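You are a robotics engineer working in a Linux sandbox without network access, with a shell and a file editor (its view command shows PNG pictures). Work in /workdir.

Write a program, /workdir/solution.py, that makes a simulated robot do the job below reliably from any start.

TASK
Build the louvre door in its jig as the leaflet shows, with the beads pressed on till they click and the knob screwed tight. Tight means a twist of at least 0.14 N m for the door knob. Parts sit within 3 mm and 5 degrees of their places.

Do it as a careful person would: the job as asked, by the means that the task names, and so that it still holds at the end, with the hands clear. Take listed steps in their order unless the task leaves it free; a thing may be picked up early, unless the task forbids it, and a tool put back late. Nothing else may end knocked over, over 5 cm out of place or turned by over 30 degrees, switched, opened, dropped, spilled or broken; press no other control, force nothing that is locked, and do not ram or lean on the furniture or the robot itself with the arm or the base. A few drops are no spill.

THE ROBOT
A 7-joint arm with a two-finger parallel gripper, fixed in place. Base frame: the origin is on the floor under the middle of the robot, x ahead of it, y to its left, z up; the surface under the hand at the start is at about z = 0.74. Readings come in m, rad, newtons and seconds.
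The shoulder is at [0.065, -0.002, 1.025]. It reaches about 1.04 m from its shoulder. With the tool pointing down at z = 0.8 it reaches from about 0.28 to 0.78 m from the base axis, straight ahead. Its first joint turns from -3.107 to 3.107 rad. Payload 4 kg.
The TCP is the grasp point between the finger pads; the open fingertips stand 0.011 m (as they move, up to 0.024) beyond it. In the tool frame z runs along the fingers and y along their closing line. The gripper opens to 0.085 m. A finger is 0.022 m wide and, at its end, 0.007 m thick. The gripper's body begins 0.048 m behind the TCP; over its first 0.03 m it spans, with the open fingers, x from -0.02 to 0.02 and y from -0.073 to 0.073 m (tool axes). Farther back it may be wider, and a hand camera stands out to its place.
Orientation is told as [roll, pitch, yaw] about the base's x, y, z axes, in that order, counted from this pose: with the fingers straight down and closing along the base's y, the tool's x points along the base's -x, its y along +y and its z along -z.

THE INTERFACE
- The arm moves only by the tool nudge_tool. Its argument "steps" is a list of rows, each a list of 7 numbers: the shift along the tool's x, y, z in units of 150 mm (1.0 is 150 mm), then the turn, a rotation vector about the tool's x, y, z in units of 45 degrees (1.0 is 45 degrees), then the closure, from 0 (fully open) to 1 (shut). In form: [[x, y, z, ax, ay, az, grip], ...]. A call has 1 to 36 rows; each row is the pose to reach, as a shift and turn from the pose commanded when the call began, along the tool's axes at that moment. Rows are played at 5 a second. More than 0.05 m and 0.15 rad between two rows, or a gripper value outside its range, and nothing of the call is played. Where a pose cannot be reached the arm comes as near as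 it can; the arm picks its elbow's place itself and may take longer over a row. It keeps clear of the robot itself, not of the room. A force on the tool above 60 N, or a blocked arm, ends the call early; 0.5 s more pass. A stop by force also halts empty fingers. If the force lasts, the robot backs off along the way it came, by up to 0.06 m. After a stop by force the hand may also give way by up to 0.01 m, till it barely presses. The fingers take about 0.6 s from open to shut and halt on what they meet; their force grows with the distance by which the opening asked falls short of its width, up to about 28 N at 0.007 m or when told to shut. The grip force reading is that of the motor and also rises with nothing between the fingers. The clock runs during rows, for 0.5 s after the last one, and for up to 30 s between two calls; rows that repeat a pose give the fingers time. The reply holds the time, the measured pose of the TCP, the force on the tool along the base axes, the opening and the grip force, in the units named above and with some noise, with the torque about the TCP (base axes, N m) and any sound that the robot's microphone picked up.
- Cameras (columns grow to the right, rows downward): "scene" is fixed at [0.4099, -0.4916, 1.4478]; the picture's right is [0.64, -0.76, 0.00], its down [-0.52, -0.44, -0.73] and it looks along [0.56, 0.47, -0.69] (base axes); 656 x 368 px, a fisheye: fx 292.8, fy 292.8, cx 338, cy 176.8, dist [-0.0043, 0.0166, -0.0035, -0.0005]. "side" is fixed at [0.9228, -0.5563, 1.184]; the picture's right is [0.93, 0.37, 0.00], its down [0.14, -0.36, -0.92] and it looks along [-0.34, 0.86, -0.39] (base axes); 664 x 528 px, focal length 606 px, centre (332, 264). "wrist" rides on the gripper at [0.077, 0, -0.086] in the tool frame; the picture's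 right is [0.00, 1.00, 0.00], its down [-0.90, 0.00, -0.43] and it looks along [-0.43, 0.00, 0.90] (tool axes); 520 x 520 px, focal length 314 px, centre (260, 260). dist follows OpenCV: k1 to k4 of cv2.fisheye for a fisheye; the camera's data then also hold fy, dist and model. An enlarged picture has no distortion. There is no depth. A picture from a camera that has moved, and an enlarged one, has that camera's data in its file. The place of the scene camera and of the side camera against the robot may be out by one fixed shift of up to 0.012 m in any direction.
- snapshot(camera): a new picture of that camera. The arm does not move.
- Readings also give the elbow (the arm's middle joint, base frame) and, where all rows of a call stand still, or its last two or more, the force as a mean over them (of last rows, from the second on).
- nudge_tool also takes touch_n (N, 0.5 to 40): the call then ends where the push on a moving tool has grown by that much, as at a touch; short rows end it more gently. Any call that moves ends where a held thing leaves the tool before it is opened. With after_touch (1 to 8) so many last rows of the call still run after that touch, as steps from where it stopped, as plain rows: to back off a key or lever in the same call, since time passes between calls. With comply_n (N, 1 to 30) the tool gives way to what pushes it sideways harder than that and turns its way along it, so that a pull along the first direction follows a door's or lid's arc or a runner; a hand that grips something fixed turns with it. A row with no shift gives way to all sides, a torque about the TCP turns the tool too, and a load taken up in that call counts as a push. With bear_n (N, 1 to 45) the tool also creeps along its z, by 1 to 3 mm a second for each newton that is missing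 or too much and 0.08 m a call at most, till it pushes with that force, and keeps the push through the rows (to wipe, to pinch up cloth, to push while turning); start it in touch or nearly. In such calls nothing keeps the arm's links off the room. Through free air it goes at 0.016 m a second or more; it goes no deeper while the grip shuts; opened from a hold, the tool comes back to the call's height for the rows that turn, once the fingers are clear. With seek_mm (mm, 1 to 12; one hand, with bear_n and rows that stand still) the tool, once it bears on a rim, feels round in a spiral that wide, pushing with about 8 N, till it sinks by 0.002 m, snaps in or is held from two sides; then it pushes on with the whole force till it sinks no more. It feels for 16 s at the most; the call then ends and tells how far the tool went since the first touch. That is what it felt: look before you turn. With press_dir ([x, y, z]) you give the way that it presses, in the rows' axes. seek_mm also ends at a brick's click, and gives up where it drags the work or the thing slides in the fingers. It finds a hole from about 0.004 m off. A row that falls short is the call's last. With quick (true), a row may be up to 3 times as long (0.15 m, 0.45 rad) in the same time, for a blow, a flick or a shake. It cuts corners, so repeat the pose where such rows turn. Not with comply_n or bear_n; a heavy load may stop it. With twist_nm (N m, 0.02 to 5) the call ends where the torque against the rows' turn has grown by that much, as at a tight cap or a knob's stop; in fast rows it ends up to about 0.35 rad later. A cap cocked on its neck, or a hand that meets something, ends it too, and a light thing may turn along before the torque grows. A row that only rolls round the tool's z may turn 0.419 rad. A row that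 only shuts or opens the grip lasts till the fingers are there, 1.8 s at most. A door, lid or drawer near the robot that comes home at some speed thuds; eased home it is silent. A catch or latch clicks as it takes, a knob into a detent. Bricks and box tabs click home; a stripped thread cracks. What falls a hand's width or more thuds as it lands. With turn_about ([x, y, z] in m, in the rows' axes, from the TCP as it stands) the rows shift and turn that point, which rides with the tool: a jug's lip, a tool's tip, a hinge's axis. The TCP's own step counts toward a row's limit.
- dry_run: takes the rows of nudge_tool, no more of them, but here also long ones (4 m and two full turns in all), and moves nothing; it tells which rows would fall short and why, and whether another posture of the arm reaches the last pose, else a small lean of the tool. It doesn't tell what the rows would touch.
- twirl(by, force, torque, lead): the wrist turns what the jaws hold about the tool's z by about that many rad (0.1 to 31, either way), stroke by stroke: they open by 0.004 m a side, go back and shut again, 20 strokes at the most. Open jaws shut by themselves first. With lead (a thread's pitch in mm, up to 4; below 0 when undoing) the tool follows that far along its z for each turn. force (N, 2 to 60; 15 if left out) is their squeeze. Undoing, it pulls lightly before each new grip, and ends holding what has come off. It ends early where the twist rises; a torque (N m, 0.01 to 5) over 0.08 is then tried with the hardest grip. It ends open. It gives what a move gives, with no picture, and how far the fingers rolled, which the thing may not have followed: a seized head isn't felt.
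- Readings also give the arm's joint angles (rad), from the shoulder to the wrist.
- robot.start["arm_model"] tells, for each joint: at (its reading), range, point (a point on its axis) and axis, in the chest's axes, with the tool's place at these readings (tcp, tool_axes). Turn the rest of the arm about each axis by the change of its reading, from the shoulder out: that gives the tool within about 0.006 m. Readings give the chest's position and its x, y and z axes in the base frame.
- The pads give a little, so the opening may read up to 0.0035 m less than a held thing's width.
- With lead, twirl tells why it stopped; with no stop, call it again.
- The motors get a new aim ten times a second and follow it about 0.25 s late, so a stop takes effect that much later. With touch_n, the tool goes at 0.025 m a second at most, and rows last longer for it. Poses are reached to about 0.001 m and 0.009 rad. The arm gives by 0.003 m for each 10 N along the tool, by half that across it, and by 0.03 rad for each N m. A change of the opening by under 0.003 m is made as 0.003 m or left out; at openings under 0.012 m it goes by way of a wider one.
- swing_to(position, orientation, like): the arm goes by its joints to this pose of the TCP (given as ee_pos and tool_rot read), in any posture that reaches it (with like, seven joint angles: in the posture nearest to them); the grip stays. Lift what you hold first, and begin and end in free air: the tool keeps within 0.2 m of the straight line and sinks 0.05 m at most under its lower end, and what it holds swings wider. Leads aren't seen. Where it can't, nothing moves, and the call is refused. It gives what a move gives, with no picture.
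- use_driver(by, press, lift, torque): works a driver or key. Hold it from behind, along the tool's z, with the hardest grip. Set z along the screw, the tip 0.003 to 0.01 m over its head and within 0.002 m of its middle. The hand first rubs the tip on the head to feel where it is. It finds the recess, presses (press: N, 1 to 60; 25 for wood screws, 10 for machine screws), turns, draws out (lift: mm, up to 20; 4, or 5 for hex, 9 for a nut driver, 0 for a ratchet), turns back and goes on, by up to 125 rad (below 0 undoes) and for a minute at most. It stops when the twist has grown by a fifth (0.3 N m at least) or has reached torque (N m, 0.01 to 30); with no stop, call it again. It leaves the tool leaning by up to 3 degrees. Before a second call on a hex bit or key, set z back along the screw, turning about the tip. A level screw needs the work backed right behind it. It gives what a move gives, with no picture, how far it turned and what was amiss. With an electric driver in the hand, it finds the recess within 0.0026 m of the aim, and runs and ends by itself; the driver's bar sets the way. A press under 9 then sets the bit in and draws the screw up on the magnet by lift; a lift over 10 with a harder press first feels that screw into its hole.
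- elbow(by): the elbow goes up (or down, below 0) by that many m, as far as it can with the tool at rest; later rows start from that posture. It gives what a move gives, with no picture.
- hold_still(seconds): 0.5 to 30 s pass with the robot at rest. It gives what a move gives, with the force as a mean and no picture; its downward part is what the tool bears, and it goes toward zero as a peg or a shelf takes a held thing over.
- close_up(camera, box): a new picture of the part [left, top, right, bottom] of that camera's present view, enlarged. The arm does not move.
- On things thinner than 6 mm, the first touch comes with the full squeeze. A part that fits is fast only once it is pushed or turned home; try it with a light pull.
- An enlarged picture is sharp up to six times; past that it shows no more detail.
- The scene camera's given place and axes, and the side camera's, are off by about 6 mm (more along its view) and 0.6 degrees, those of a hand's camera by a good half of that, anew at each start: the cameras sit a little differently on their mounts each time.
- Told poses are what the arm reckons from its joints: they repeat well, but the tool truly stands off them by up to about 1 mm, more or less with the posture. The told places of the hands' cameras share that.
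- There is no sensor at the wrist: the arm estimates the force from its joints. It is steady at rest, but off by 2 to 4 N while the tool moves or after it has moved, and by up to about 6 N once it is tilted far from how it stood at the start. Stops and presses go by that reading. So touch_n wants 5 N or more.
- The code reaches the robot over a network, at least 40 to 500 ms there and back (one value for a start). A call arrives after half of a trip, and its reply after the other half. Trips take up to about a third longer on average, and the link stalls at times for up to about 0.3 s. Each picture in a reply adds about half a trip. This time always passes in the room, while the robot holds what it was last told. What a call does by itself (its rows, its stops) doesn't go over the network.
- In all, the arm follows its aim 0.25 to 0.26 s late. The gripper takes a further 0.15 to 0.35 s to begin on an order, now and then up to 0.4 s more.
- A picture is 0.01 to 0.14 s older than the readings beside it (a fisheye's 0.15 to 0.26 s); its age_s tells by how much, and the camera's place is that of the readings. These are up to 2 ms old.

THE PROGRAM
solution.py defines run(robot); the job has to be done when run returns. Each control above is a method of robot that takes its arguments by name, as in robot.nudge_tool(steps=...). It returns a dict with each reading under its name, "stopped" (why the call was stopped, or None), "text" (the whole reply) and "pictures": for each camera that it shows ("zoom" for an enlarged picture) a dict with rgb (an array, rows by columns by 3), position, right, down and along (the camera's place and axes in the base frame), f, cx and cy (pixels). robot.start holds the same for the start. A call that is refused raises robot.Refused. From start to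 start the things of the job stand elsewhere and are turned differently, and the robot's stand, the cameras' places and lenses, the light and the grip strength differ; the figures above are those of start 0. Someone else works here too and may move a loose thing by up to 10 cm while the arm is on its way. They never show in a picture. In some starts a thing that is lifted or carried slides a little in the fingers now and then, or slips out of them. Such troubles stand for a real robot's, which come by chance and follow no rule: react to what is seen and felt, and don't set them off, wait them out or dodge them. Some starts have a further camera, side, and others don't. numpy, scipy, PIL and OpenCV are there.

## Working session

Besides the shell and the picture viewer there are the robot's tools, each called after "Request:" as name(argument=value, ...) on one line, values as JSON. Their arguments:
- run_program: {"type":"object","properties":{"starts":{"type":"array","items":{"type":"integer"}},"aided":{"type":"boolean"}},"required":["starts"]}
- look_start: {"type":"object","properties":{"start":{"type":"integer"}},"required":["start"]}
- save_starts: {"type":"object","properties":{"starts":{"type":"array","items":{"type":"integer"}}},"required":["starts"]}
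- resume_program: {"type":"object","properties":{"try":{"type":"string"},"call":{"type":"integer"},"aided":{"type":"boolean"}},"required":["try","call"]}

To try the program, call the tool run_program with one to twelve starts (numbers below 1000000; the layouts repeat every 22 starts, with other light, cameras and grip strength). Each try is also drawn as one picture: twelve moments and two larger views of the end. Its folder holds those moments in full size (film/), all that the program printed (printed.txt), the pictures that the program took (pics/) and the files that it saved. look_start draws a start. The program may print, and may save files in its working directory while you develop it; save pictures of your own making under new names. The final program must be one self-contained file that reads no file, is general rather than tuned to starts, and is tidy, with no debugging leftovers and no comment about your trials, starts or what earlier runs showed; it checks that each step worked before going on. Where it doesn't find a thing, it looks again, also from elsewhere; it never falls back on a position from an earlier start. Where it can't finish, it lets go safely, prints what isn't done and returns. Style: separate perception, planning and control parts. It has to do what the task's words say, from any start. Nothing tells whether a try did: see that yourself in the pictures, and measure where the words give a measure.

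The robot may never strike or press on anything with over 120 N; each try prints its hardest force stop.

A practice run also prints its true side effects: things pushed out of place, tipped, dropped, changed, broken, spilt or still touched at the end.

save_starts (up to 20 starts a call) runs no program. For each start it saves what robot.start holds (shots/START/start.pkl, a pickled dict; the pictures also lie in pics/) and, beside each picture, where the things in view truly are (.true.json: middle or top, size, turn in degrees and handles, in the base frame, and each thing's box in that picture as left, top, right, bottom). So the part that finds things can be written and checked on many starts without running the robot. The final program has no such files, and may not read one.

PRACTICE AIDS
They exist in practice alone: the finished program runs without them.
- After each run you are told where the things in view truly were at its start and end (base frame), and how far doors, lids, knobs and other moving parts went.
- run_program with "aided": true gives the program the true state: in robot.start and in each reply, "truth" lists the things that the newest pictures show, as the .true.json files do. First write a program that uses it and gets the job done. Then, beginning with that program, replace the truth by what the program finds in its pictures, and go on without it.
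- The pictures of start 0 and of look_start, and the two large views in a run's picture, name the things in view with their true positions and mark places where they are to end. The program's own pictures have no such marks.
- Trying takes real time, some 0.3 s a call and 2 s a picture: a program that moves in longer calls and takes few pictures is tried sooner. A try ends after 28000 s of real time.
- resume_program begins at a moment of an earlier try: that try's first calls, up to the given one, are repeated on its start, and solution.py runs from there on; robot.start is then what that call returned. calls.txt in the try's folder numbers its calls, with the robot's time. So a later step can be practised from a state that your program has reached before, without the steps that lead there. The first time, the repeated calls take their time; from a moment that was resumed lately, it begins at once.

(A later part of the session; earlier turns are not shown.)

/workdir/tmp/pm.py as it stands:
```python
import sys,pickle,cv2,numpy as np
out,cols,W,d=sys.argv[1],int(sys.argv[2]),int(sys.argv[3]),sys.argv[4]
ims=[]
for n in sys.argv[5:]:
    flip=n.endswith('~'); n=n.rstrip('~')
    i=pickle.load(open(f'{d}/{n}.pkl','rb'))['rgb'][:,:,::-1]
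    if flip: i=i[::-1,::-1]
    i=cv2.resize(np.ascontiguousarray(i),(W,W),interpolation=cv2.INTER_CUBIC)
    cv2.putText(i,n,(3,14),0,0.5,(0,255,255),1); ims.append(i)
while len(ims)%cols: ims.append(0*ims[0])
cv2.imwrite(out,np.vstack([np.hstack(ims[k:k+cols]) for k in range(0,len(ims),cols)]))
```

Request:
run_program(starts=[1], aided=true)

```text
start 1: the program ran to its end; ended at 117 s after 97 calls; force stops 0; side effects: none; picture: runs/005_start1/film.png
truly, at the start (base frame, m): knob stile middle [0.487, 0.099, 0.761], turned -4.0 degrees; plain stile middle [0.508, 0.179, 0.755], turned -2.0 degrees; door rail middle [0.664, -0.518, 0.755], turned -173.0 degrees; door rail middle [0.521, 0.35, 0.755], turned -84.0 degrees; walnut peg middle [0.587, 0.278, 0.767], turned 180.0 degrees; walnut peg middle [0.587, 0.242, 0.767], turned 180.0 degrees; walnut peg middle [0.623, 0.278, 0.767], turned 180.0 degrees; walnut peg middle [0.623, 0.242, 0.767], turned 180.0 degrees; louvre slat middle [0.39, -0.391, 0.77], turned -90.0 degrees; louvre slat middle [0.39, -0.417, 0.77], turned -90.0 degrees; louvre slat middle [0.39, -0.443, 0.77], turned -90.0 degrees; louvre slat middle [0.39, -0.469, 0.77], turned -90.0 degrees; louvre slat middle [0.39, -0.495, 0.77], turned -90.0 degrees; louvre slat middle [0.39, -0.521, 0.77], turned -90.0 degrees; louvre slat middle [0.39, -0.547, 0.77], turned -90.0 degrees; louvre slat middle [0.39, -0.573, 0.77], turned -90.0 degrees
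truly, at the end (base frame, m): knob stile middle [0.487, 0.099, 0.761], turned -4.0 degrees; plain stile middle [0.508, 0.179, 0.755], turned -2.0 degrees; door rail middle [0.664, -0.518, 0.755], turned -173.0 degrees; door rail middle [0.521, 0.35, 0.755], turned -84.0 degrees; walnut peg middle [0.587, 0.278, 0.767], turned 180.0 degrees; walnut peg middle [0.587, 0.242, 0.767], turned 180.0 degrees; walnut peg middle [0.623, 0.278, 0.767], turned 180.0 degrees; walnut peg middle [0.623, 0.242, 0.767], turned 180.0 degrees; louvre slat middle [0.39, -0.391, 0.77], turned -90.0 degrees; louvre slat middle [0.39, -0.417, 0.77], turned -90.0 degrees; louvre slat middle [0.39, -0.443, 0.77], turned -90.0 degrees; louvre slat middle [0.39, -0.469, 0.77], turned -90.0 degrees; louvre slat middle [0.39, -0.495, 0.77], turned -90.0 degrees; louvre slat middle [0.39, -0.521, 0.77], turned -90.0 degrees; louvre slat middle [0.39, -0.547, 0.77], turned -90.0 degrees; louvre slat middle [0.39, -0.573, 0.77], turned -90.0 degrees
      0.0006]
go [0.5272 0.35   0.9028] err [-0.2  0.1 -0.1] [0.002  0.0035 0.0019] None [-0.6, 1.1, -0.8] 0.0852 [0.855, 0.681, 0.278, 1.384, -0.086, 0.958, -0.604]
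   cam [ 0.0758  0.0005 -0.086 ] [-0.4293 -0.0003  0.9031] [0.0002 1.     0.0006]
go [0.5978 0.26   0.8546] err [-0.4  0.3 -0.4] [0.002  0.0035 0.0019] None [0.8, 1.1, -1.4] 0.0852 [0.623, 0.756, 0.236, 1.408, -0.115, 0.84, -0.389]
   cam [ 0.0761  0.0006 -0.0859] [-0.4294 -0.0002  0.9032] [0.     1.     0.0002]
go [0.605  0.219  0.8456] err [ 0.4 -0.1 -0.2] [-0.0021 -0.0019 -0.0005] None [0.7, 0.9, -1.6] 0.0852 [0.396, 0.81, 0.346, 1.405, -0.709, 1.023, -1.328]
   cam [ 0.0773  0.0006 -0.0863] [-0.431  -0.      0.9024] [0.0006 1.     0.0003]
go [ 0.48 -0.14  1.05] err [-0.5  0.4  0. ] [0.001  0.0028 0.0005] None [0.8, 1.1, -1.5] 0.0852 [-0.099, 0.33, 0.319, 1.457, -0.103, 1.375, 0.075]
go [ 0.437  -0.4903  0.9515] err [0.  0.3 0. ] [-0.0032  0.0023  0.0021] None [0.1, 0.0, -2.5] 0.0852 [-0.855, 0.623, 0.29, 1.372, -0.489, 0.951, 0.97]
   cam [ 0.0768  0.0012 -0.0858] [-0.4313 -0.002   0.9022] [0.0001 1.     0.0022]
go [ 0.39   -0.5012  0.9028] err [0.3 0.3 0.5] [-0.0015 -0.002   0.0026] None [2.2, 0.6, -2.2] 0.0852 [-0.545, 0.787, 0.75, 1.34, -0.494, 1.049, -0.26]
   cam [ 0.0773  0.0004 -0.0859] [-0.4304  0.      0.9027] [-0.0013  1.     -0.0007]
go [ 0.2863 -0.5133  0.8666] err [ 0.2 -0.   0.3] [-0.0027  0.0014  0.0037] None [2.3, 1.1, -2.2] 0.0852 [-1.11, 0.874, 0.667, 1.47, -1.124, 1.374, -0.834]
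   cam [ 0.0774 -0.0006 -0.0863] [-0.4307 -0.0015  0.9024] [-0.0017  1.      0.0009]
go [ 0.53   -0.5012  0.9028] err [0.7 0.5 0.7] [ 0.0005 -0.003   0.0007] None [0.4, 1.7, -1.7] 0.0852 [-0.506, 1.004, 0.747, 0.852, -0.527, 1.307, -0.541]
   cam [ 0.0775  0.0007 -0.086 ] [-0.4309 -0.0006  0.9023] [-0.0011  1.      0.0003]
go [ 0.4762 -0.5045  0.8921] err [0.9 0.3 0.5] [-0.0051  0.0007  0.0006] None [1.7, 2.0, -2.3] 0.0852 [-0.628, 0.986, 0.843, 0.995, -0.857, 1.389, -1.62]
   cam [ 0.0774 -0.0006 -0.0861] [-0.4305  0.0011  0.9026] [-0.0003  1.     -0.0013]
clock: 116.9
ee_pos: [0.4765, -0.5049, 0.8924]
tool_rot: [-0.005, -0.173, 0.176]
force: [-0.6, 1.1, -2.4]
moment: [-0.27, -0.09, -0.09]
finger_gap: 0.0852
gripper_force: 0.0
joint angles: [-0.855, 0.895, 0.241, 0.979, -0.367, 1.23, -1.85]
elbow: [0.2719, -0.2521, 1.2871]
out of reach, approached as far as the arm can: row 1
chest position: [-0.0001, 0.0, 1.0249]
chest axes: [[1.0, 0.0, 0.0], [0.0, 1.0, 0.0], [0.0, 0.0, 1.0]]
70.16972589492798
```

```bash
cd /workdir; cat runs/005_start1/printed.txt
```

```text
[0.5167, -0.1696, 1.0091]
go [ 0.48 -0.14  1.05] err [-0.3 -0.1 -0.1] [0.0017 0.001  0.0034] None [0.4, 2.0, -1.2] 0.0852 [0.084, 0.351, 0.59, 1.464, -0.195, 1.388, -2.1]
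go [ 0.4427 -0.1629  0.9988] err [-0.1 -0.3  0.5] [ 0.0023 -0.0027 -0.0001] None [2.9, 1.6, -1.8] 0.0852 [0.105, 0.389, 0.579, 1.595, -0.058, 1.286, -1.979]
   cam [ 0.078  -0.0001 -0.0856] [-0.4318  0.0007  0.9019] [-0.0005  1.     -0.0009]
go [ 0.47   -0.1539  1.0009] err [0.1 0.5 0.1] [-0.0052 -0.0019 -0.0033] None [0.0, 1.6, -1.9] 0.0852 [0.131, 0.316, 0.412, 1.686, 0.148, 1.1, -1.379]
   cam [ 0.0772  0.0004 -0.0857] [-0.432  -0.0002  0.9019] [0.0002 1.     0.0003]
go [ 0.5254 -0.1954  0.9888] err [-0.3  0.5  0.3] [-0.0028  0.0028 -0.0012] None [-0.4, 2.0, -1.4] 0.0852 [-0.284, 0.508, 0.185, 1.372, -0.091, 1.271, -0.312]
   cam [ 0.0771  0.0013 -0.0858] [-0.4306 -0.0023  0.9026] [-0.0009  1.0001  0.0021]
go [ 0.4401 -0.14    0.9995] err [-0.3 -0.2 -0. ] [-0.0045  0.0013 -0.0017] None [2.0, 0.6, -2.1] 0.0852 [-0.499, 0.042, 0.014, 2.082, -0.337, 0.658, 0.742]
   cam [ 0.0762  0.0006 -0.0867] [-0.4292 -0.0004  0.9033] [-0.0009  1.      0.0001]
go [ 0.5354 -0.14    0.9617] err [-0.5  0.4 -0. ] [-0.     -0.002  -0.0036] None [0.9, 0.9, -1.6] 0.0852 [-0.246, 0.506, 0.068, 1.461, -0.037, 1.175, 0.316]
   cam [ 0.0764  0.0008 -0.0859] [-0.4303 -0.001   0.9026] [0.0004 1.     0.0012]
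go [ 0.5254 -0.0846  0.9888] err [-0.3 -0.1  0. ] [ 0.     -0.0028  0.0032] None [1.1, 1.0, -2.0] 0.0852 [-0.271, 0.44, -0.131, 1.485, 0.059, 1.218, 0.922]
   cam [ 0.0757  0.0003 -0.0859] [-0.4293 -0.0008  0.9032] [0.0005 1.     0.0012]
go [ 0.47   -0.1261  1.0009] err [0.3 0.  0.4] [ 0.0032 -0.     -0.0002] None [1.8, 1.7, -3.2] 0.0852 [-0.702, 0.431, -0.344, 1.52, -0.108, 1.314, 1.983]
   cam [ 0.0757 -0.0006 -0.0862] [-0.4296  0.0005  0.903 ] [-0.      1.     -0.0006]
go [ 0.4427 -0.1171  0.9988] err [-0.1  0.4  0.1] [ 0.0025 -0.0001 -0.0022] None [0.6, 2.0, -0.6] 0.0852 [-0.695, 0.433, -0.515, 1.539, 0.126, 1.379, 2.613]
   cam [ 0.0765 -0.0011 -0.0859] [-0.4292  0.      0.9032] [0.0005 1.     0.0002]
33.13021755218506
go [0.49   0.1095 0.9495] err [-0.7  0.2 -0.1] [-0.0013 -0.0036 -0.0029] None [2.6, 1.7, 0.0] 0.0852 [-0.38, 0.466, -0.469, 1.749, -0.279, 0.967, 1.684]
   cam [ 0.076  -0.0003 -0.086 ] [-0.4301 -0.0009  0.9027] [-0.0004  1.      0.0008]
go [0.49   0.2189 0.902 ] err [-0.  -0.  -0.2] [-0.0012 -0.0019  0.0003] None [0.5, 2.6, -2.7] 0.0852 [0.546, 0.651, -0.103, 1.456, 0.295, 1.211, 0.81]
   cam [ 0.0764 -0.0002 -0.0853] [-0.4304 -0.0006  0.9026] [-0.0008  1.      0.0002]
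go [0.4984 0.14   0.9814] err [-0.3  0.2  0.2] [-0.0019 -0.0022  0.0051] None [-1.3, 1.8, -1.7] 0.0852 [0.543, 0.258, 0.216, 1.817, 0.044, 0.824, -0.363]
   cam [ 0.0759  0.0008 -0.086 ] [-0.4308 -0.0016  0.9024] [-0.0015  1.      0.0011]
go [0.49   0.0611 0.902 ] err [-0.2 -0.3  0. ] [ 0.0002  0.0019 -0.0013] None [1.6, 2.7, -2.3] 0.0852 [0.274, 0.485, 0.457, 1.81, -0.56, 1.009, -1.1]
   cam [ 0.0773  0.0004 -0.0863] [-0.431  -0.0005  0.9024] [-0.0004  1.      0.0005]
go [0.49   0.1705 0.9495] err [-0.7  0.3 -0.4] [ 0.0013 -0.0027 -0.0025] None [1.1, 1.6, -2.2] 0.0852 [1.058, 0.707, 0.799, 1.436, -0.08, 1.332, -1.902]
   cam [ 0.0777  0.0003 -0.0854] [-0.4323  0.0002  0.9017] [-0.0001  1.     -0.0003]
go [0.521  0.3191 0.8996] err [-0.6  0.4 -0.3] [ 0.     -0.004   0.0002] None [0.0, 0.7, 0.7] 0.0852 [0.922, 0.761, 0.6, 1.316, -0.431, 1.19, -1.866]
   cam [ 0.0776  0.0004 -0.0862] [-0.431  -0.001   0.9023] [-0.001   1.      0.0006]
go [0.5272 0.35   0.9028] err [-0.2  0.1 -0.1] [0.002  0.0035 0.0019] None [-0.6, 1.1, -0.8] 0.0852 [0.855, 0.681, 0.278, 1.384, -0.086, 0.958, -0.604]
   cam [ 0.0758  0.0005 -0.086 ] [-0.4293 -0.0003  0.9031] [0.0002 1.     0.0006]
go [0.5978 0.26   0.8546] err [-0.4  0.3 -0.4] [0.002  0.0035 0.0019] None [0.8, 1.1, -1.4] 0.0852 [0.623, 0.756, 0.236, 1.408, -0.115, 0.84, -0.389]
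   cam [ 0.0761  0.0006 -0.0859] [-0.4294 -0.0002  0.9032] [0.     1.     0.0002]
go [0.605  0.219  0.8456] err [ 0.4 -0.1 -0.2] [-0.0021 -0.0019 -0.0005] None [0.7, 0.9, -1.6] 0.0852 [0.396, 0.81, 0.346, 1.405, -0.709, 1.023, -1.328]
   cam [ 0.0773  0.0006 -0.0863] [-0.431  -0.      0.9024] [0.0006 1.     0.0003]
go [ 0.48 -0.14  1.05] err [-0.5  0.4  0. ] [0.001  0.0028 0.0005] None [0.8, 1.1, -1.5] 0.0852 [-0.099, 0.33, 0.319, 1.457, -0.103, 1.375, 0.075]
go [ 0.437  -0.4903  0.9515] err [0.  0.3 0. ] [-0.0032  0.0023  0.0021] None [0.1, 0.0, -2.5] 0.0852 [-0.855, 0.623, 0.29, 1.372, -0.489, 0.951, 0.97]
   cam [ 0.0768  0.0012 -0.0858] [-0.4313 -0.002   0.9022] [0.0001 1.     0.0022]
go [ 0.39   -0.5012  0.9028] err [0.3 0.3 0.5] [-0.0015 -0.002   0.0026] None [2.2, 0.6, -2.2] 0.0852 [-0.545, 0.787, 0.75, 1.34, -0.494, 1.049, -0.26]
   cam [ 0.0773  0.0004 -0.0859] [-0.4304  0.      0.9027] [-0.0013  1.     -0.0007]
go [ 0.2863 -0.5133  0.8666] err [ 0.2 -0.   0.3] [-0.0027  0.0014  0.0037] None [2.3, 1.1, -2.2] 0.0852 [-1.11, 0.874, 0.667, 1.47, -1.124, 1.374, -0.834]
   cam [ 0.0774 -0.0006 -0.0863] [-0.4307 -0.0015  0.9024] [-0.0017  1.      0.0009]
go [ 0.53   -0.5012  0.9028] err [0.7 0.5 0.7] [ 0.0005 -0.003   0.0007] None [0.4, 1.7, -1.7] 0.0852 [-0.506, 1.004, 0.747, 0.852, -0.527, 1.307, -0.541]
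   cam [ 0.0775  0.0007 -0.086 ] [-0.4309 -0.0006  0.9023] [-0.0011  1.      0.0003]
go [ 0.4762 -0.5045  0.8921] err [0.9 0.3 0.5] [-0.0051  0.0007  0.0006] None [1.7, 2.0, -2.3] 0.0852 [-0.628, 0.986, 0.843, 0.995, -0.857, 1.389, -1.62]
   cam [ 0.0774 -0.0006 -0.0861] [-0.4305  0.0011  0.9026] [-0.0003  1.     -0.0013]
clock: 116.9
ee_pos: [0.4765, -0.5049, 0.8924]
tool_rot: [-0.005, -0.173, 0.176]
force: [-0.6, 1.1, -2.4]
moment: [-0.27, -0.09, -0.09]
finger_gap: 0.0852
gripper_force: 0.0
joint angles: [-0.855, 0.895, 0.241, 0.979, -0.367, 1.23, -1.85]
elbow: [0.2719, -0.2521, 1.2871]
out of reach, approached as far as the arm can: row 1
chest position: [-0.0001, 0.0, 1.0249]
chest axes: [[1.0, 0.0, 0.0], [0.0, 1.0, 0.0], [0.0, 0.0, 1.0]]
70.16972589492798
```

```bash
cd /workdir; python3 - <<'E'
import pickle,numpy as np,glob
np.set_printoptions(precision=2,suppress=True,linewidth=150)
from scipy.spatial.transform import Rotation as Rot
mat=lambda r:Rot.from_euler('xyz',r).as_matrix()@np.diag([-1,1,-1])
for s in range(26):
    d=pickle.load(open(f'shots/{s}/start.pkl','rb')); p=d['pictures']['wrist']; R=mat(d['tool_rot'])
    print(s,d['ee_pos'],1000*(p['position']-d['ee_pos']-R@[0.0768,0,-0.086]),1000*R.T@p['along'],1000*R.T@p['right'])
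A=[];b=[];ps=[]
for f in sorted(glob.glob('runs/005_start1/*.pkl')):
    if '_' in f.split('/')[-1]: continue
    p=pickle.load(open(f,'rb')); R=mat(p['tool_rot']); A.append(np.c_[R,np.eye(3)]); b.append(p['position']-p['ee_pos']); ps.append((f,p,R))
x=np.linalg.lstsq(np.vstack(A),np.hstack(b),rcond=None)[0]; print(x*1000)
Rc=np.array([[0,1,0],[-0.9026,0,-0.4305],[-0.4305,0,0.9026]]).T
for (f,p,R),a,bb in zip(ps,A,b): print(f[-10:],np.array(p['ee_pos']),1000*(bb-R@x[:3]),1000*Rot.from_matrix(np.c_[p['right'],p['down'],p['along']]@(R@Rc).T).as_rotvec())
E
python3 tmp/pm.py tmp/a.png 4 500 runs/005_start1 j0 j1 j2 j3 j4 j5 j6 j7 s8 s9 s10 s11; python3 tmp/pm.py tmp/b.png 4 500 runs/005_start1 s12 rail rail2 peg0 peg2 peg20 slat slat1 slat2 slat20 bead1 bead2
```

```text
0 [0.2238, 0.3845, 1.0327] [-0.9 -0.5 -0.2] [-431.5   -0.8  902.2] [   0.6 1000.     1.1]
1 [0.5167, -0.1696, 1.0091] [-0.7  -0.75 -0.3 ] [-430.8     0.66  902.5 ] [   0.8 1000.    -0.5]
2 [0.3519, 0.296, 1.0387] [-0.9  1.  -0.2] [-429.9    0.7  902.9] [   0.8 1000.    -0.4]
3 [0.4629, 0.0855, 1.0911] [ 0.5 -1.  -0.3] [-430.6    0.5  902.5] [  -0.4 1000.    -0.8]
4 [0.5421, -0.04, 1.0038] [-0.71  1.45 -0.52] [-431.      1.26  902.33] [   1.5 1000.    -0.7]
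5 [0.1904, -0.4253, 1.0524] [-1.9 -0.8 -0.8] [-430.4    1.6  902.7] [   0.  1000.    -1.8]
6 [0.5029, -0.0211, 1.0369] [-0.84 -0.78  0.03] [-430.39    1.15  902.6 ] [   1.01 1000.01   -0.8 ]
7 [0.3403, 0.3319, 1.0352] [ 1.3   0.07 -0.2 ] [-430.6   -1.6  902.5] [   0.1 1000.     1.9]
8 [0.4346, 0.1491, 1.0654] [ 0.9 -1.  -0.4] [-431.2   -0.5  902.3] [   0.6 1000.     0.8]
9 [0.1768, 0.412, 1.0202] [-0.83 -0.48 -0.15] [-430.29    0.76  902.67] [   1.1 1000.    -0.3]
10 [0.3226, 0.3275, 1.0295] [ 0.2  1.5 -0.6] [-429.8    2.6  902.9] [   1.3 1000.    -2.2]
11 [0.2361, 0.4116, 1.0207] [ 0.8 -1.3  0. ] [-428.8    0.   903.4] [  -0.7 1000.    -0.3]
12 [0.4836, 0.1543, 1.0679] [-0.77  0.05 -0.05] [-429.01    0.45  903.24] [   1.3 1000.     0.2]
13 [0.3155, 0.3526, 1.0053] [ 1.27  0.77 -0.05] [-429.19   -0.71  903.16] [  -0.3 1000.     0.5]
14 [0.3173, -0.3329, 0.9903] [ 1.07  0.9  -3.85] [-429.29   -1.2   903.16] [  -1.3 1000.     0.7]
15 [0.5372, -0.0833, 1.0126] [-1.4  -0.58 -0.2 ] [-430.3     1.63  902.8 ] [   0.2 1000.    -1.6]
16 [0.5247, 0.0366, 0.9958] [-0.5 -0.9 -0.4] [-430.7    0.3  902.5] [   1.6 1000.     0.5]
17 [0.5315, -0.1137, 1.0067] [-1.3  0.1 -0.3] [-430.    -0.7  902.9] [   1.2 1000.     1.3]
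18 [0.4824, 0.023, 1.0062] [-0.27 -0.66 -0.11] [-429.88    0.94  902.86] [  -2.19 1000.     -2.09]
19 [0.3075, -0.3694, 1.0268] [-0.17 -1.13 -0.35] [-430.11   -0.41  902.84] [   0.8 1000.     0.9]
20 [0.4595, -0.2906, 1.055] [-1.3 -0.5 -0.4] [-432.9    0.7  901.4] [  -2.1 1000.    -1.7]
21 [0.455, 0.1404, 1.0812] [-1.  -0.9 -0.4] [-430.3   -0.9  902.7] [  -0.5 1000.     0.8]
22 [0.4436, 0.3133, 1.0619] [ 1.1  -0.42  0.1 ] [-430.6     0.04  902.6 ] [  -1.8 1000.    -0.9]
23 [0.4712, -0.2704, 1.0171] [-0.4  -1.25 -0.1 ] [-429.6    -1.64  903.  ] [   0.1 1000.     1.8]
24 [0.3078, 0.3416, 1.0278] [-0.1  1.2 -0.2] [-430.     0.5  902.8] [   0.3 1000.    -0.3]
25 [0.3004, -0.3482, 1.0888] [-1.1  -0.15 -0.1 ] [-430.3     0.66  902.7 ] [   0.4 1000.    -0.5]
[ 76.72   0.02 -85.98  -0.55  -0.77  -0.07]
/bead1.pkl [ 0.53 -0.5   0.9 ] [-0.64 -0.72  0.14] [ 0.5  -0.4  -1.07]
/bead2.pkl [ 0.48 -0.5   0.89] [-0.54 -0.72  0.01] [ 1.3   0.25 -0.  ]
rt1/j0.pkl [ 0.44 -0.16  1.  ] [-0.98 -0.93 -0.18] [ 1.64 -0.64 -0.63]
rt1/j1.pkl [ 0.47 -0.15  1.  ] [-0.42 -0.58 -0.17] [ 1.68 -0.27  0.25]
rt1/j2.pkl [ 0.53 -0.19  0.99] [-0.62 -1.22 -0.18] [ 1.54 -1.5  -0.81]
rt1/j3.pkl [ 0.44 -0.14  1.  ] [-0.74 -0.63  0.4 ] [ 0.42 -1.44 -0.83]
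rt1/j4.pkl [ 0.53 -0.14  0.96] [-0.35 -0.81 -0.03] [ 1.21 -0.19  0.37]
rt1/j5.pkl [ 0.53 -0.08  0.99] [-0.55 -0.91 -0.03] [ 1.81 -0.11  0.52]
rt1/j6.pkl [ 0.47 -0.13  1.  ] [-0.63 -1.02 -0.07] [ 0.99 -0.59 -0.2 ]
rt1/j7.pkl [ 0.44 -0.12  1.  ] [-0.54 -0.95 -0.08] [0.88 1.18 0.52]
t1/peg.pkl [0.6  0.26 0.85] [-0.57 -0.61 -0.18] [ 0.24 -1.29  0.05]
1/peg0.pkl [0.6  0.26 0.85] [-0.57 -0.61 -0.18] [ 0.14 -1.2   0.07]
1/peg2.pkl [0.61 0.22 0.85] [-0.63 -0.61  0.14] [ 0.57 -0.52  0.47]
/peg20.pkl [0.61 0.22 0.85] [-0.63 -0.61  0.24] [ 0.57 -0.64  0.47]
1/rail.pkl [0.52 0.32 0.9 ] [-0.35 -0.88  0.22] [ 0.56 -0.61 -0.98]
/rail2.pkl [0.53 0.35 0.9 ] [-0.87 -0.51 -0.18] [ 0.46 -1.27  0.24]
t1/s10.pkl [0.5  0.14 0.98] [-0.83 -0.74 -0.22] [ 1.42  0.36 -1.19]
t1/s11.pkl [0.49 0.06 0.9 ] [-0.38 -0.63  0.13] [ 0.5  -0.31 -0.5 ]
t1/s12.pkl [0.49 0.17 0.95] [-0.3  -1.16 -0.1 ] [ 1.96  0.18 -0.13]
rt1/s8.pkl [0.49 0.11 0.95] [-0.31 -0.64 -0.3 ] [0.45 0.91 0.  ]
rt1/s9.pkl [0.49 0.22 0.9 ] [-0.26 -0.54 -0.58] [ 0.08  0.01 -0.85]
1/slat.pkl [ 0.44 -0.49  0.95] [-0.28 -1.11 -0.19] [2.28 0.22 0.89]
/slat1.pkl [ 0.39 -0.5   0.9 ] [-0.34 -0.62  0.02] [-0.13  0.43 -1.34]
/slat2.pkl [ 0.29 -0.51  0.87] [-0.65 -0.7  -0.13] [ 0.32 -0.24 -1.89]
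slat20.pkl [ 0.29 -0.51  0.87] [-0.65 -0.7  -0.13] [ 0.41 -0.23 -1.92]
```

View /workdir/tmp/a.png

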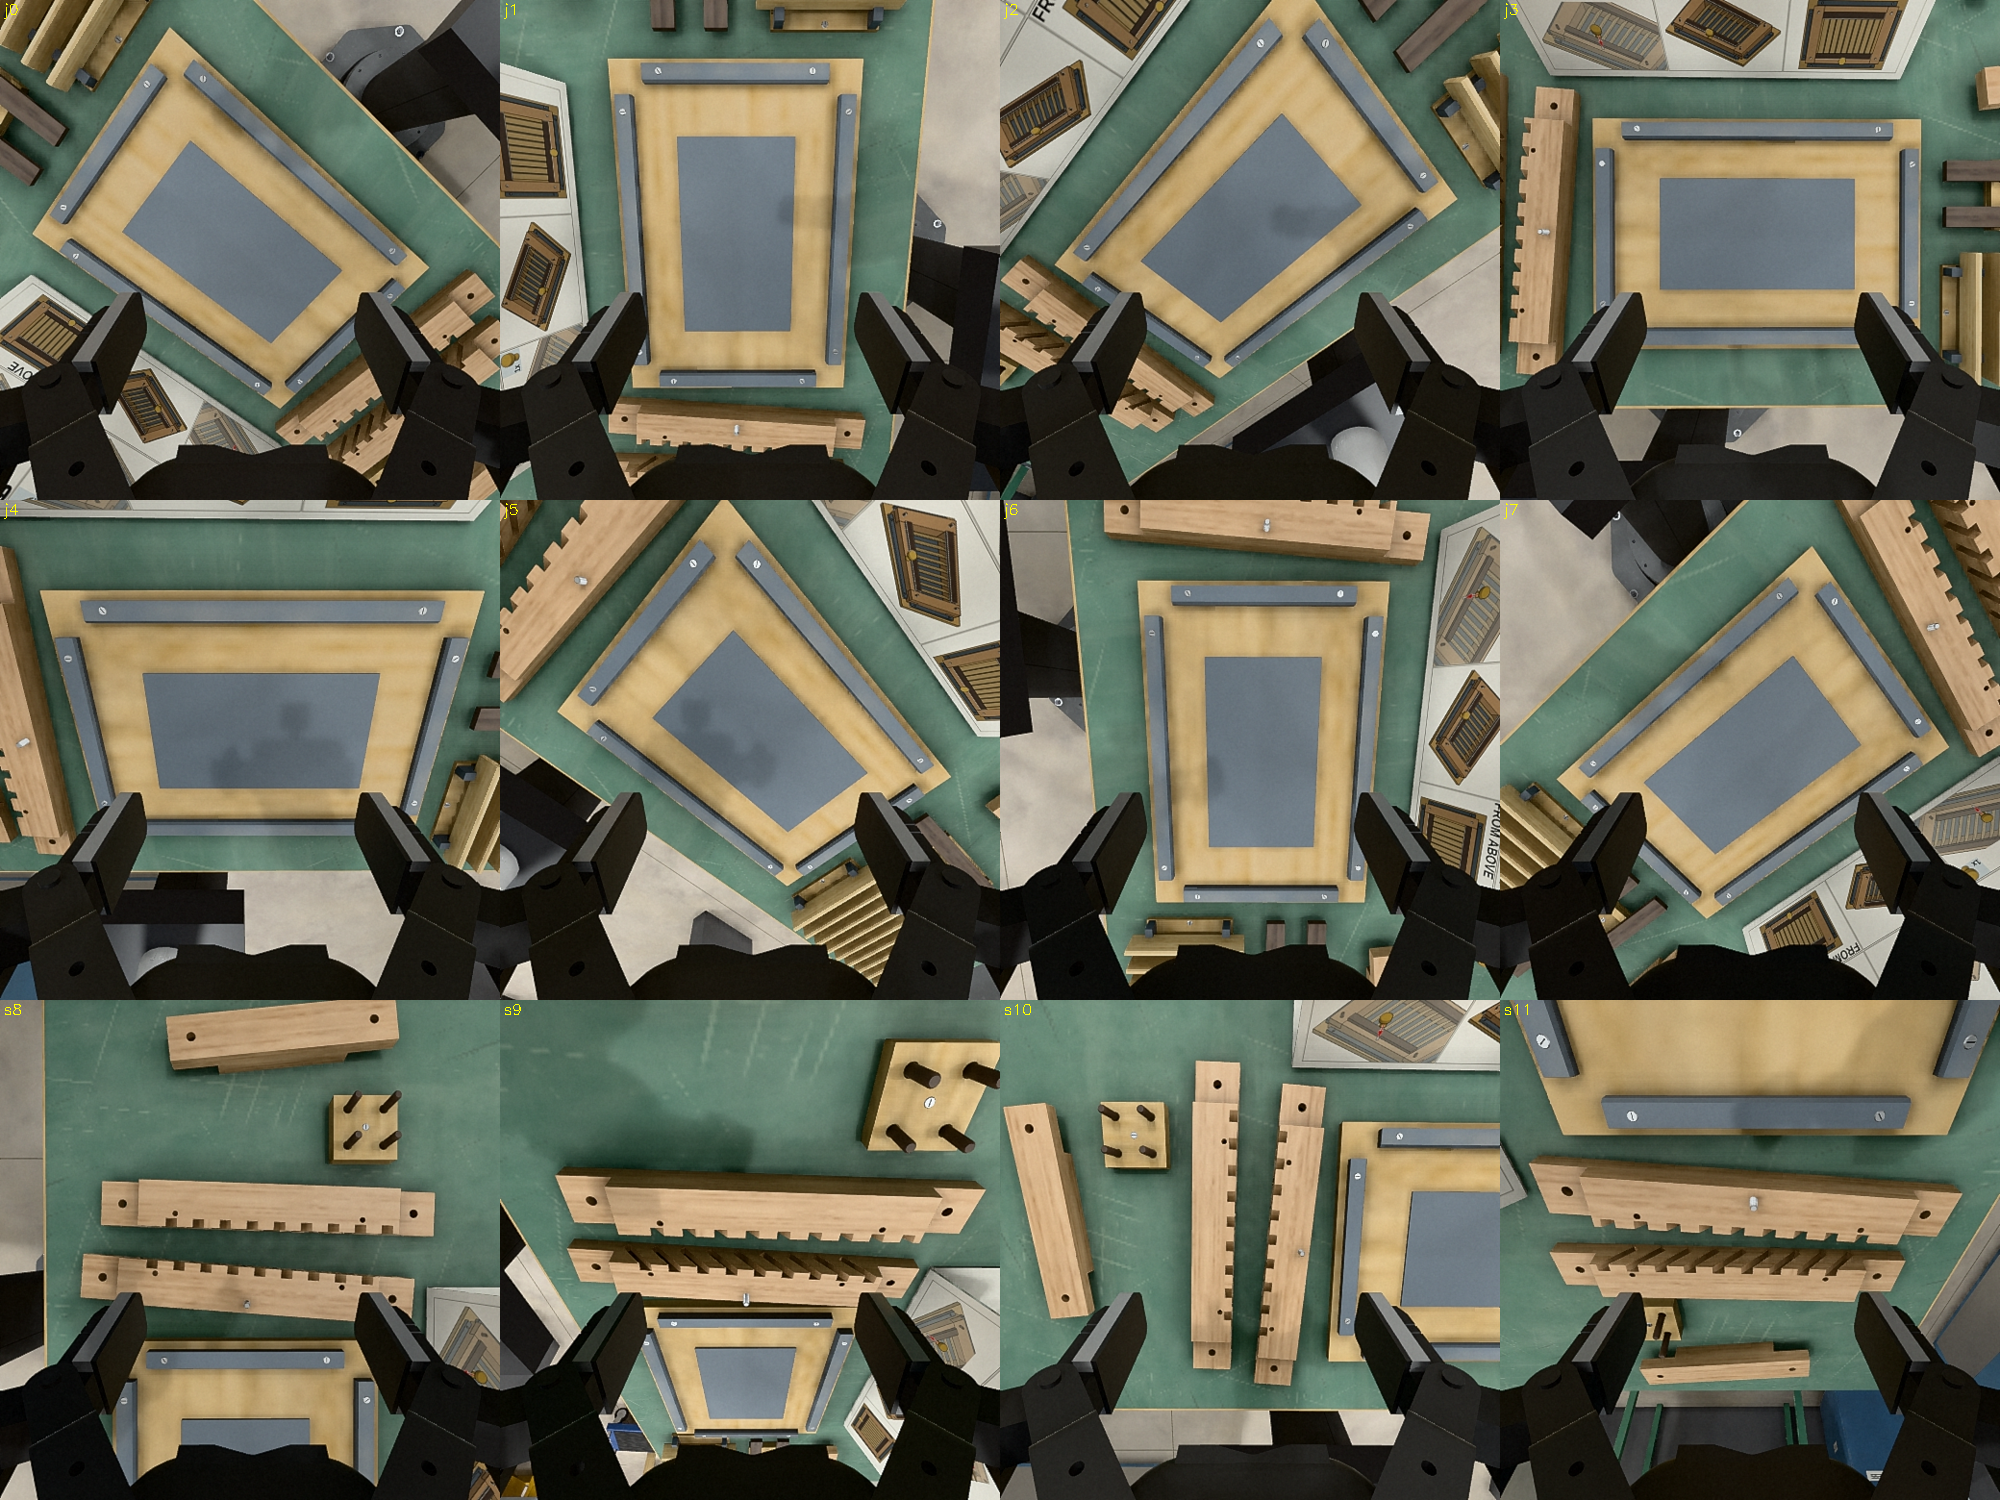

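View /workdir/tmp/b.png

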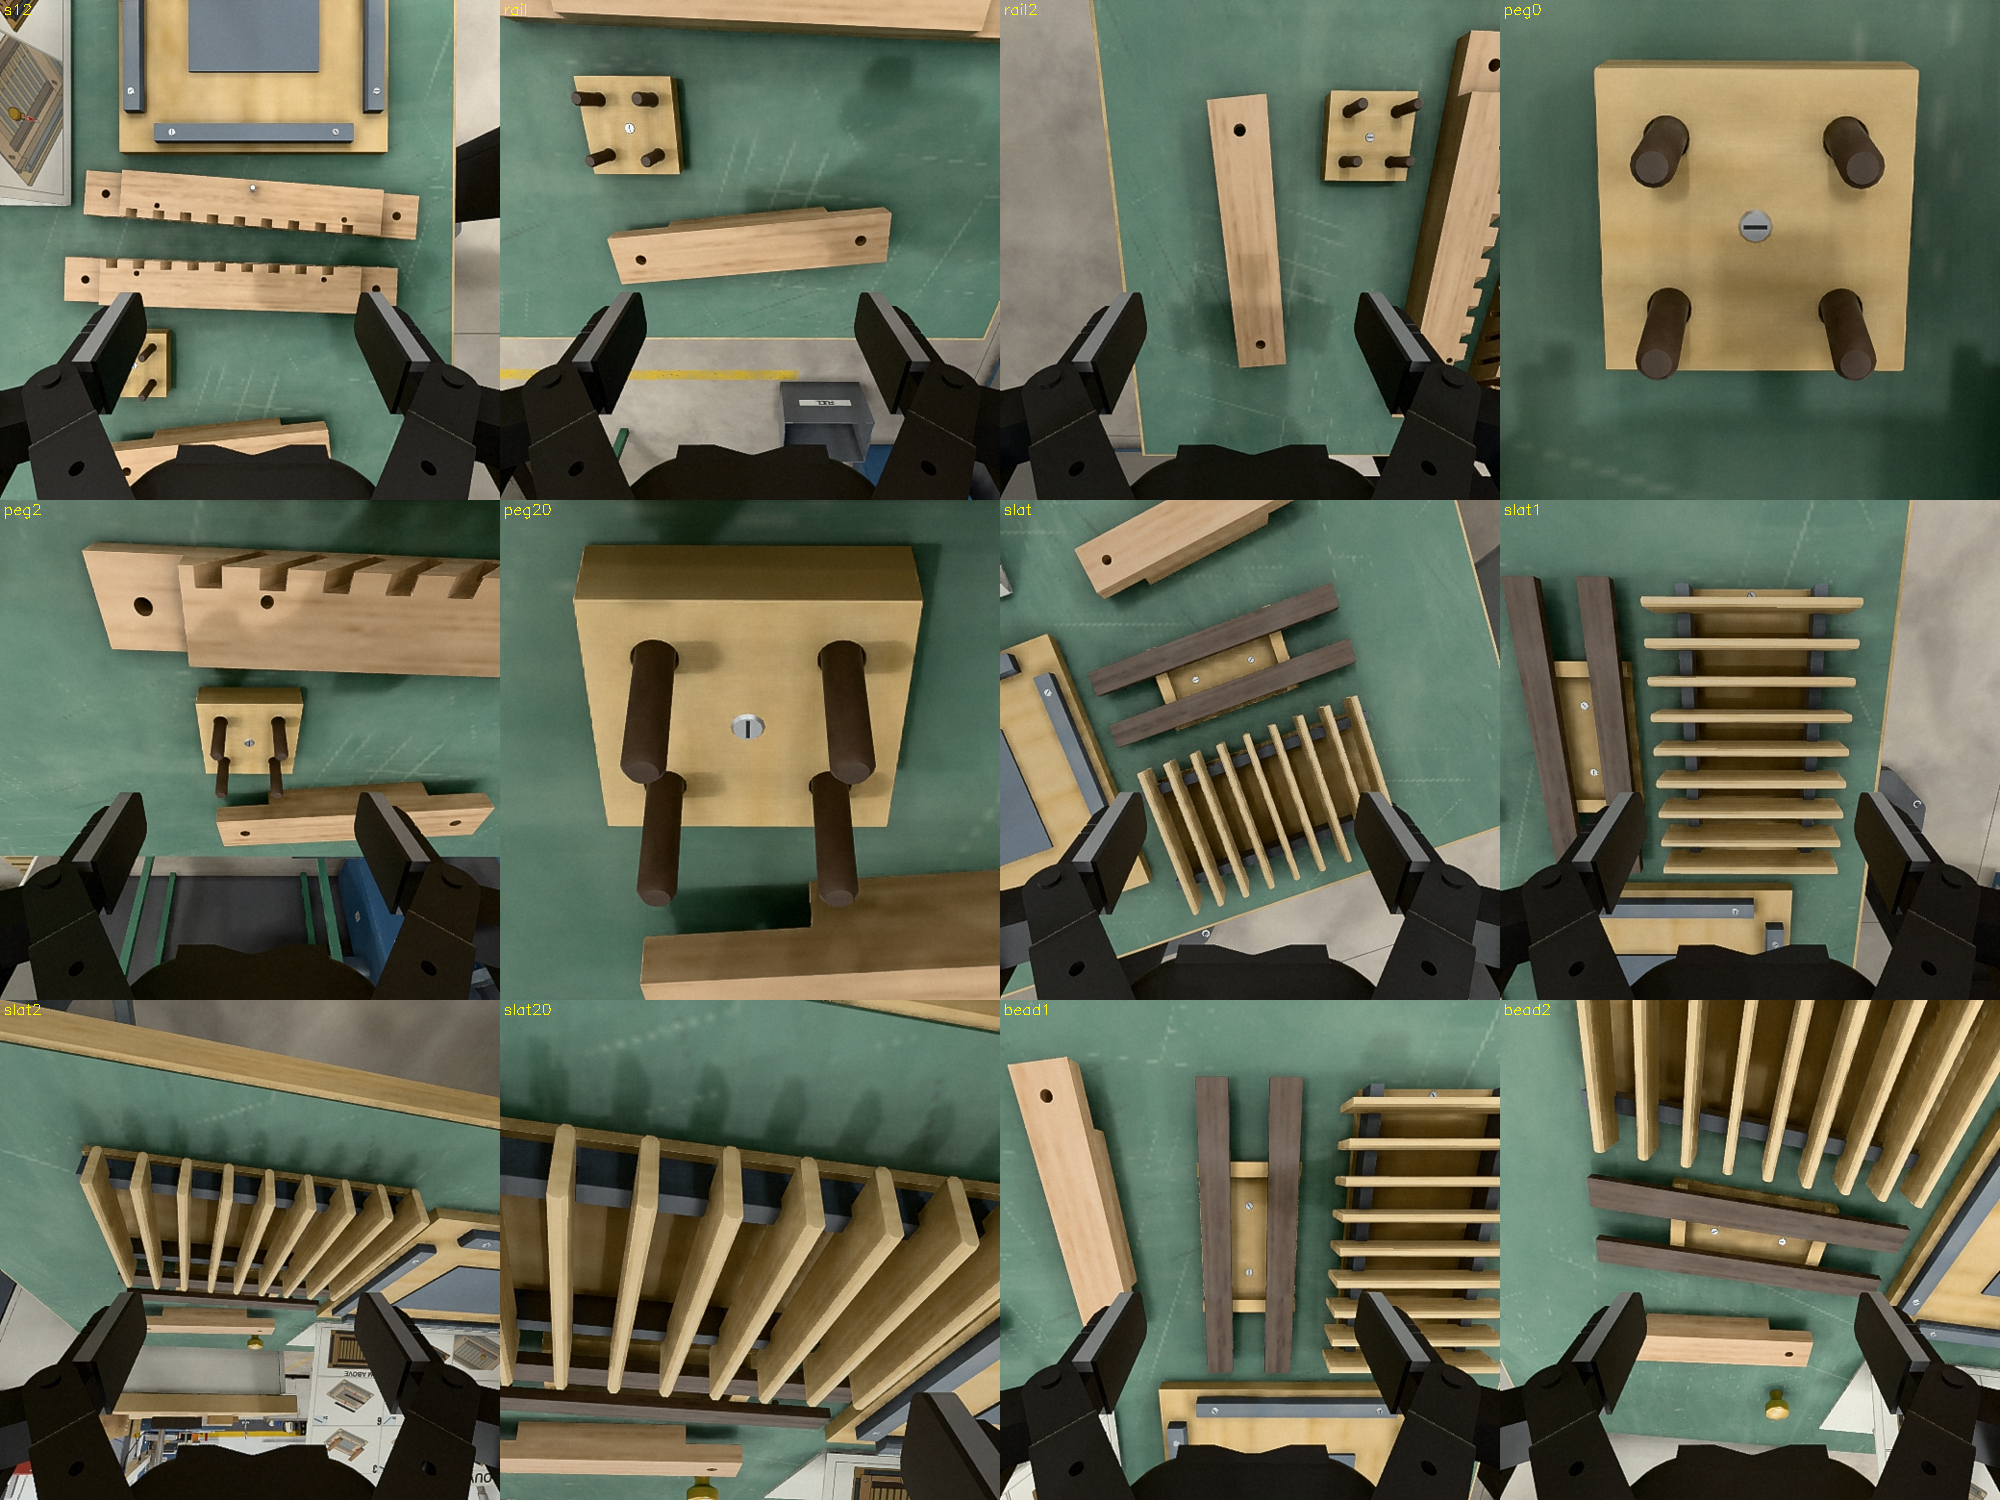

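```bash
cd /workdir; cat > tmp/ba.py <<'E'
import pickle,numpy as np,glob,cv2
np.set_printoptions(precision=3,suppress=True,linewidth=150)
from scipy.spatial.transform import Rotation as Rot
from scipy.optimize import least_squares
mat=lambda r:Rot.from_euler('xyz',r).as_matrix()@np.diag([-1,1,-1])
D='runs/005_start1/'
def load(n): return pickle.load(open(D+n+'.pkl','rb'))
Rc=np.array([[0,1,0],[-0.9026,0,-0.4305],[-0.4305,0,0.9026]]).T; C=np.array([0.0767,0,-0.086])
def pose(p,x=np.zeros(6),src='cam'):
    if src=='cam':
        R=Rot.from_matrix(np.c_[p['right'],p['down'],p['along']]).as_matrix(); t=p['position']
    else:
        Rt=mat(p['tool_rot']); R=Rot.from_matrix(Rt@Rc).as_matrix(); t=p['ee_pos']+Rt@C
    return R@Rot.from_rotvec(x[3:6]).as_matrix(), t+R@x[:3]
def proj(p,P,x=np.zeros(6),src='cam'):
    R,t=pose(p,x,src); c=(np.atleast_2d(P)-t)@R
    return np.c_[p['f']*c[:,0]/c[:,2]+p['cx'],p['f']*c[:,1]/c[:,2]+p['cy']]
def back(p,uv,z,x=np.zeros(6),src='cam'):
    R,t=pose(p,x,src); d=R@np.array([(uv[0]-p['cx'])/p['f'],(uv[1]-p['cy'])/p['f'],1]); return t+d*(z-t[2])/d[2]
if __name__=='__main__':
    p=load('j3'); k=520/500
    S=np.array([back(p,np.array(uv)*k,0.762) for uv in [(137,128),(378,129),(102,163),(411,163),(103,303),(411,303)]])
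    c=S[2:6].mean(0); S=np.r_[S,[2*c-S[0],2*c-S[1]]]; print(S,c)
    obs=[];tiles=[]
    for j in range(8):
        for i in range(4):
            p=load(f'j{j}_{i}'); g=p['rgb'].astype(float).mean(2)
            for s,uv in enumerate(proj(p,S)):
                if min(uv)<35 or max(uv)>485: continue
                u,v=map(int,uv); w=p['rgb'][v-32:v+33,u-32:u+33]; gg=g[v-32:v+33,u-32:u+33].astype(np.float32)
                if np.median(gg)<60: continue
                r=p['f']*0.0032/np.linalg.norm(S[s]-p['position'])
                cl=cv2.morphologyEx(gg,cv2.MORPH_CLOSE,np.ones((5,5)))
                b=cv2.GaussianBlur(cl,(0,0),r*0.6)-cv2.GaussianBlur(cl,(0,0),r*1.1)
                b*= (w[:,:,2].astype(float)>w[:,:,0]*0.9)
                y,x=np.unravel_index(np.argmax(b),b.shape)
                yy,xx=np.mgrid[:65,:65]
                for it in range(3):
                    d=np.hypot(xx-x,yy-y); bg=np.median(cl[(d>r*1.25)&(d<r*1.6)]); fg=np.median(cl[d<r*.7])
                    wt=np.clip((cl-bg)/(fg-bg+1e-6)*2-0.5,0,1)*(d<r*1.4); x=(wt*xx).sum()/wt.sum(); y=(wt*yy).sum()/wt.sum()
                if fg-bg<25: continue
                obs.append((p,s,np.array([u-32+x+0.5,v-32+y+0.5])))
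                t=cv2.resize(w[:,:,::-1],(130,130)); cv2.circle(t,(int(x*2+1),int(y*2+1)),int(r*2),(0,0,255),1); tiles.append(t)
    while len(tiles)%12: tiles.append(tiles[0]*0)
    cv2.imwrite('tmp/a.png',np.vstack([np.hstack(tiles[k:k+12]) for k in range(0,len(tiles),12)]))
    for src in ('cam','ee'):
      for nf in (0,1):
        def res(x):
            P=x[7:].reshape(-1,3); o=[]
            for p,s,uv in obs:
                q=dict(p); q['f']=p['f']*(1+nf*x[6])
                o.append((proj(q,P[s],x[:6],src)[0]-uv)/p['f']*360)
            return np.r_[np.concatenate(o),x[6]]
        r=least_squares(res,np.r_[np.zeros(7),S.ravel()],loss='soft_l1',f_scale=0.3,x_scale=0.001)
        print(src,r.x[:7]*1000,'rms',np.sqrt(np.mean(r.fun**2)),np.median(abs(r.fun))); P=r.x[7:].reshape(-1,3); print(P.mean(0)*1000); print((P-P.mean(0))*1000)
E
python3 tmp/ba.py
```

```text
[[ 0.61  -0.013  0.762]
 [ 0.608 -0.29   0.762]
 [ 0.57   0.028  0.762]
 [ 0.569 -0.328  0.762]
 [ 0.409  0.028  0.762]
 [ 0.408 -0.328  0.762]
 [ 0.368 -0.288  0.762]
 [ 0.369 -0.011  0.762]] [ 0.489 -0.15   0.762]
cam [-0.864  2.629 -1.913 -1.463  3.785 -2.998  0.   ] rms 0.14894326640747987 0.09848801032954076
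[ 484.846 -151.28   762.134]
[[ 120.904  139.072    0.358]
 [ 121.037 -138.979    0.132]
 [  80.737  179.303    0.286]
 [  80.851 -179.045    0.221]
 [ -80.838  179.235   -0.152]
 [ -80.659 -179.358   -0.042]
 [-120.977 -139.315   -0.404]
 [-121.054  139.087   -0.4  ]]
cam [-0.876  2.749 -2.338 -1.159  3.819 -3.126 -1.592] rms 0.1482287485632893 0.10606140520945521
[ 484.889 -151.307  762.206]
[[ 121.188  139.443    0.375]
 [ 121.357 -139.316    0.147]
 [  80.928  179.787    0.269]
 [  81.092 -179.513    0.196]
 [ -81.069  179.684   -0.144]
 [ -80.836 -179.823   -0.025]
 [-121.273 -139.691   -0.412]
 [-121.387  139.428   -0.405]]
ee [-1.502  2.083 -3.721 -2.758  5.439 -5.731 -0.   ] rms 0.23640063749815304 0.14720825948854824
[ 485.371 -150.82   762.448]
[[ 121.002  140.214    0.137]
 [ 122.061 -139.3      0.131]
 [  80.381  180.164    0.325]
 [  81.723 -179.69     0.366]
 [ -81.72   179.856   -0.39 ]
 [ -80.399 -180.375    0.449]
 [-121.034 -140.355   -0.074]
 [-122.013  139.487   -0.944]]
ee [ -1.65    3.194  -7.687   0.057   5.832  -7.504 -14.616] rms 0.2133853287027223 0.13950835899559116
[ 485.785 -151.042  763.079]
[[ 123.57   143.761    0.3  ]
 [ 125.18  -142.382    0.256]
 [  82.067  184.837    0.098]
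 [  84.133 -184.084    0.1  ]
 [ -84.029  184.002   -0.273]
 [ -81.948 -184.812    0.603]
 [-123.693 -143.952   -0.082]
 [-125.28   142.631   -1.004]]
```

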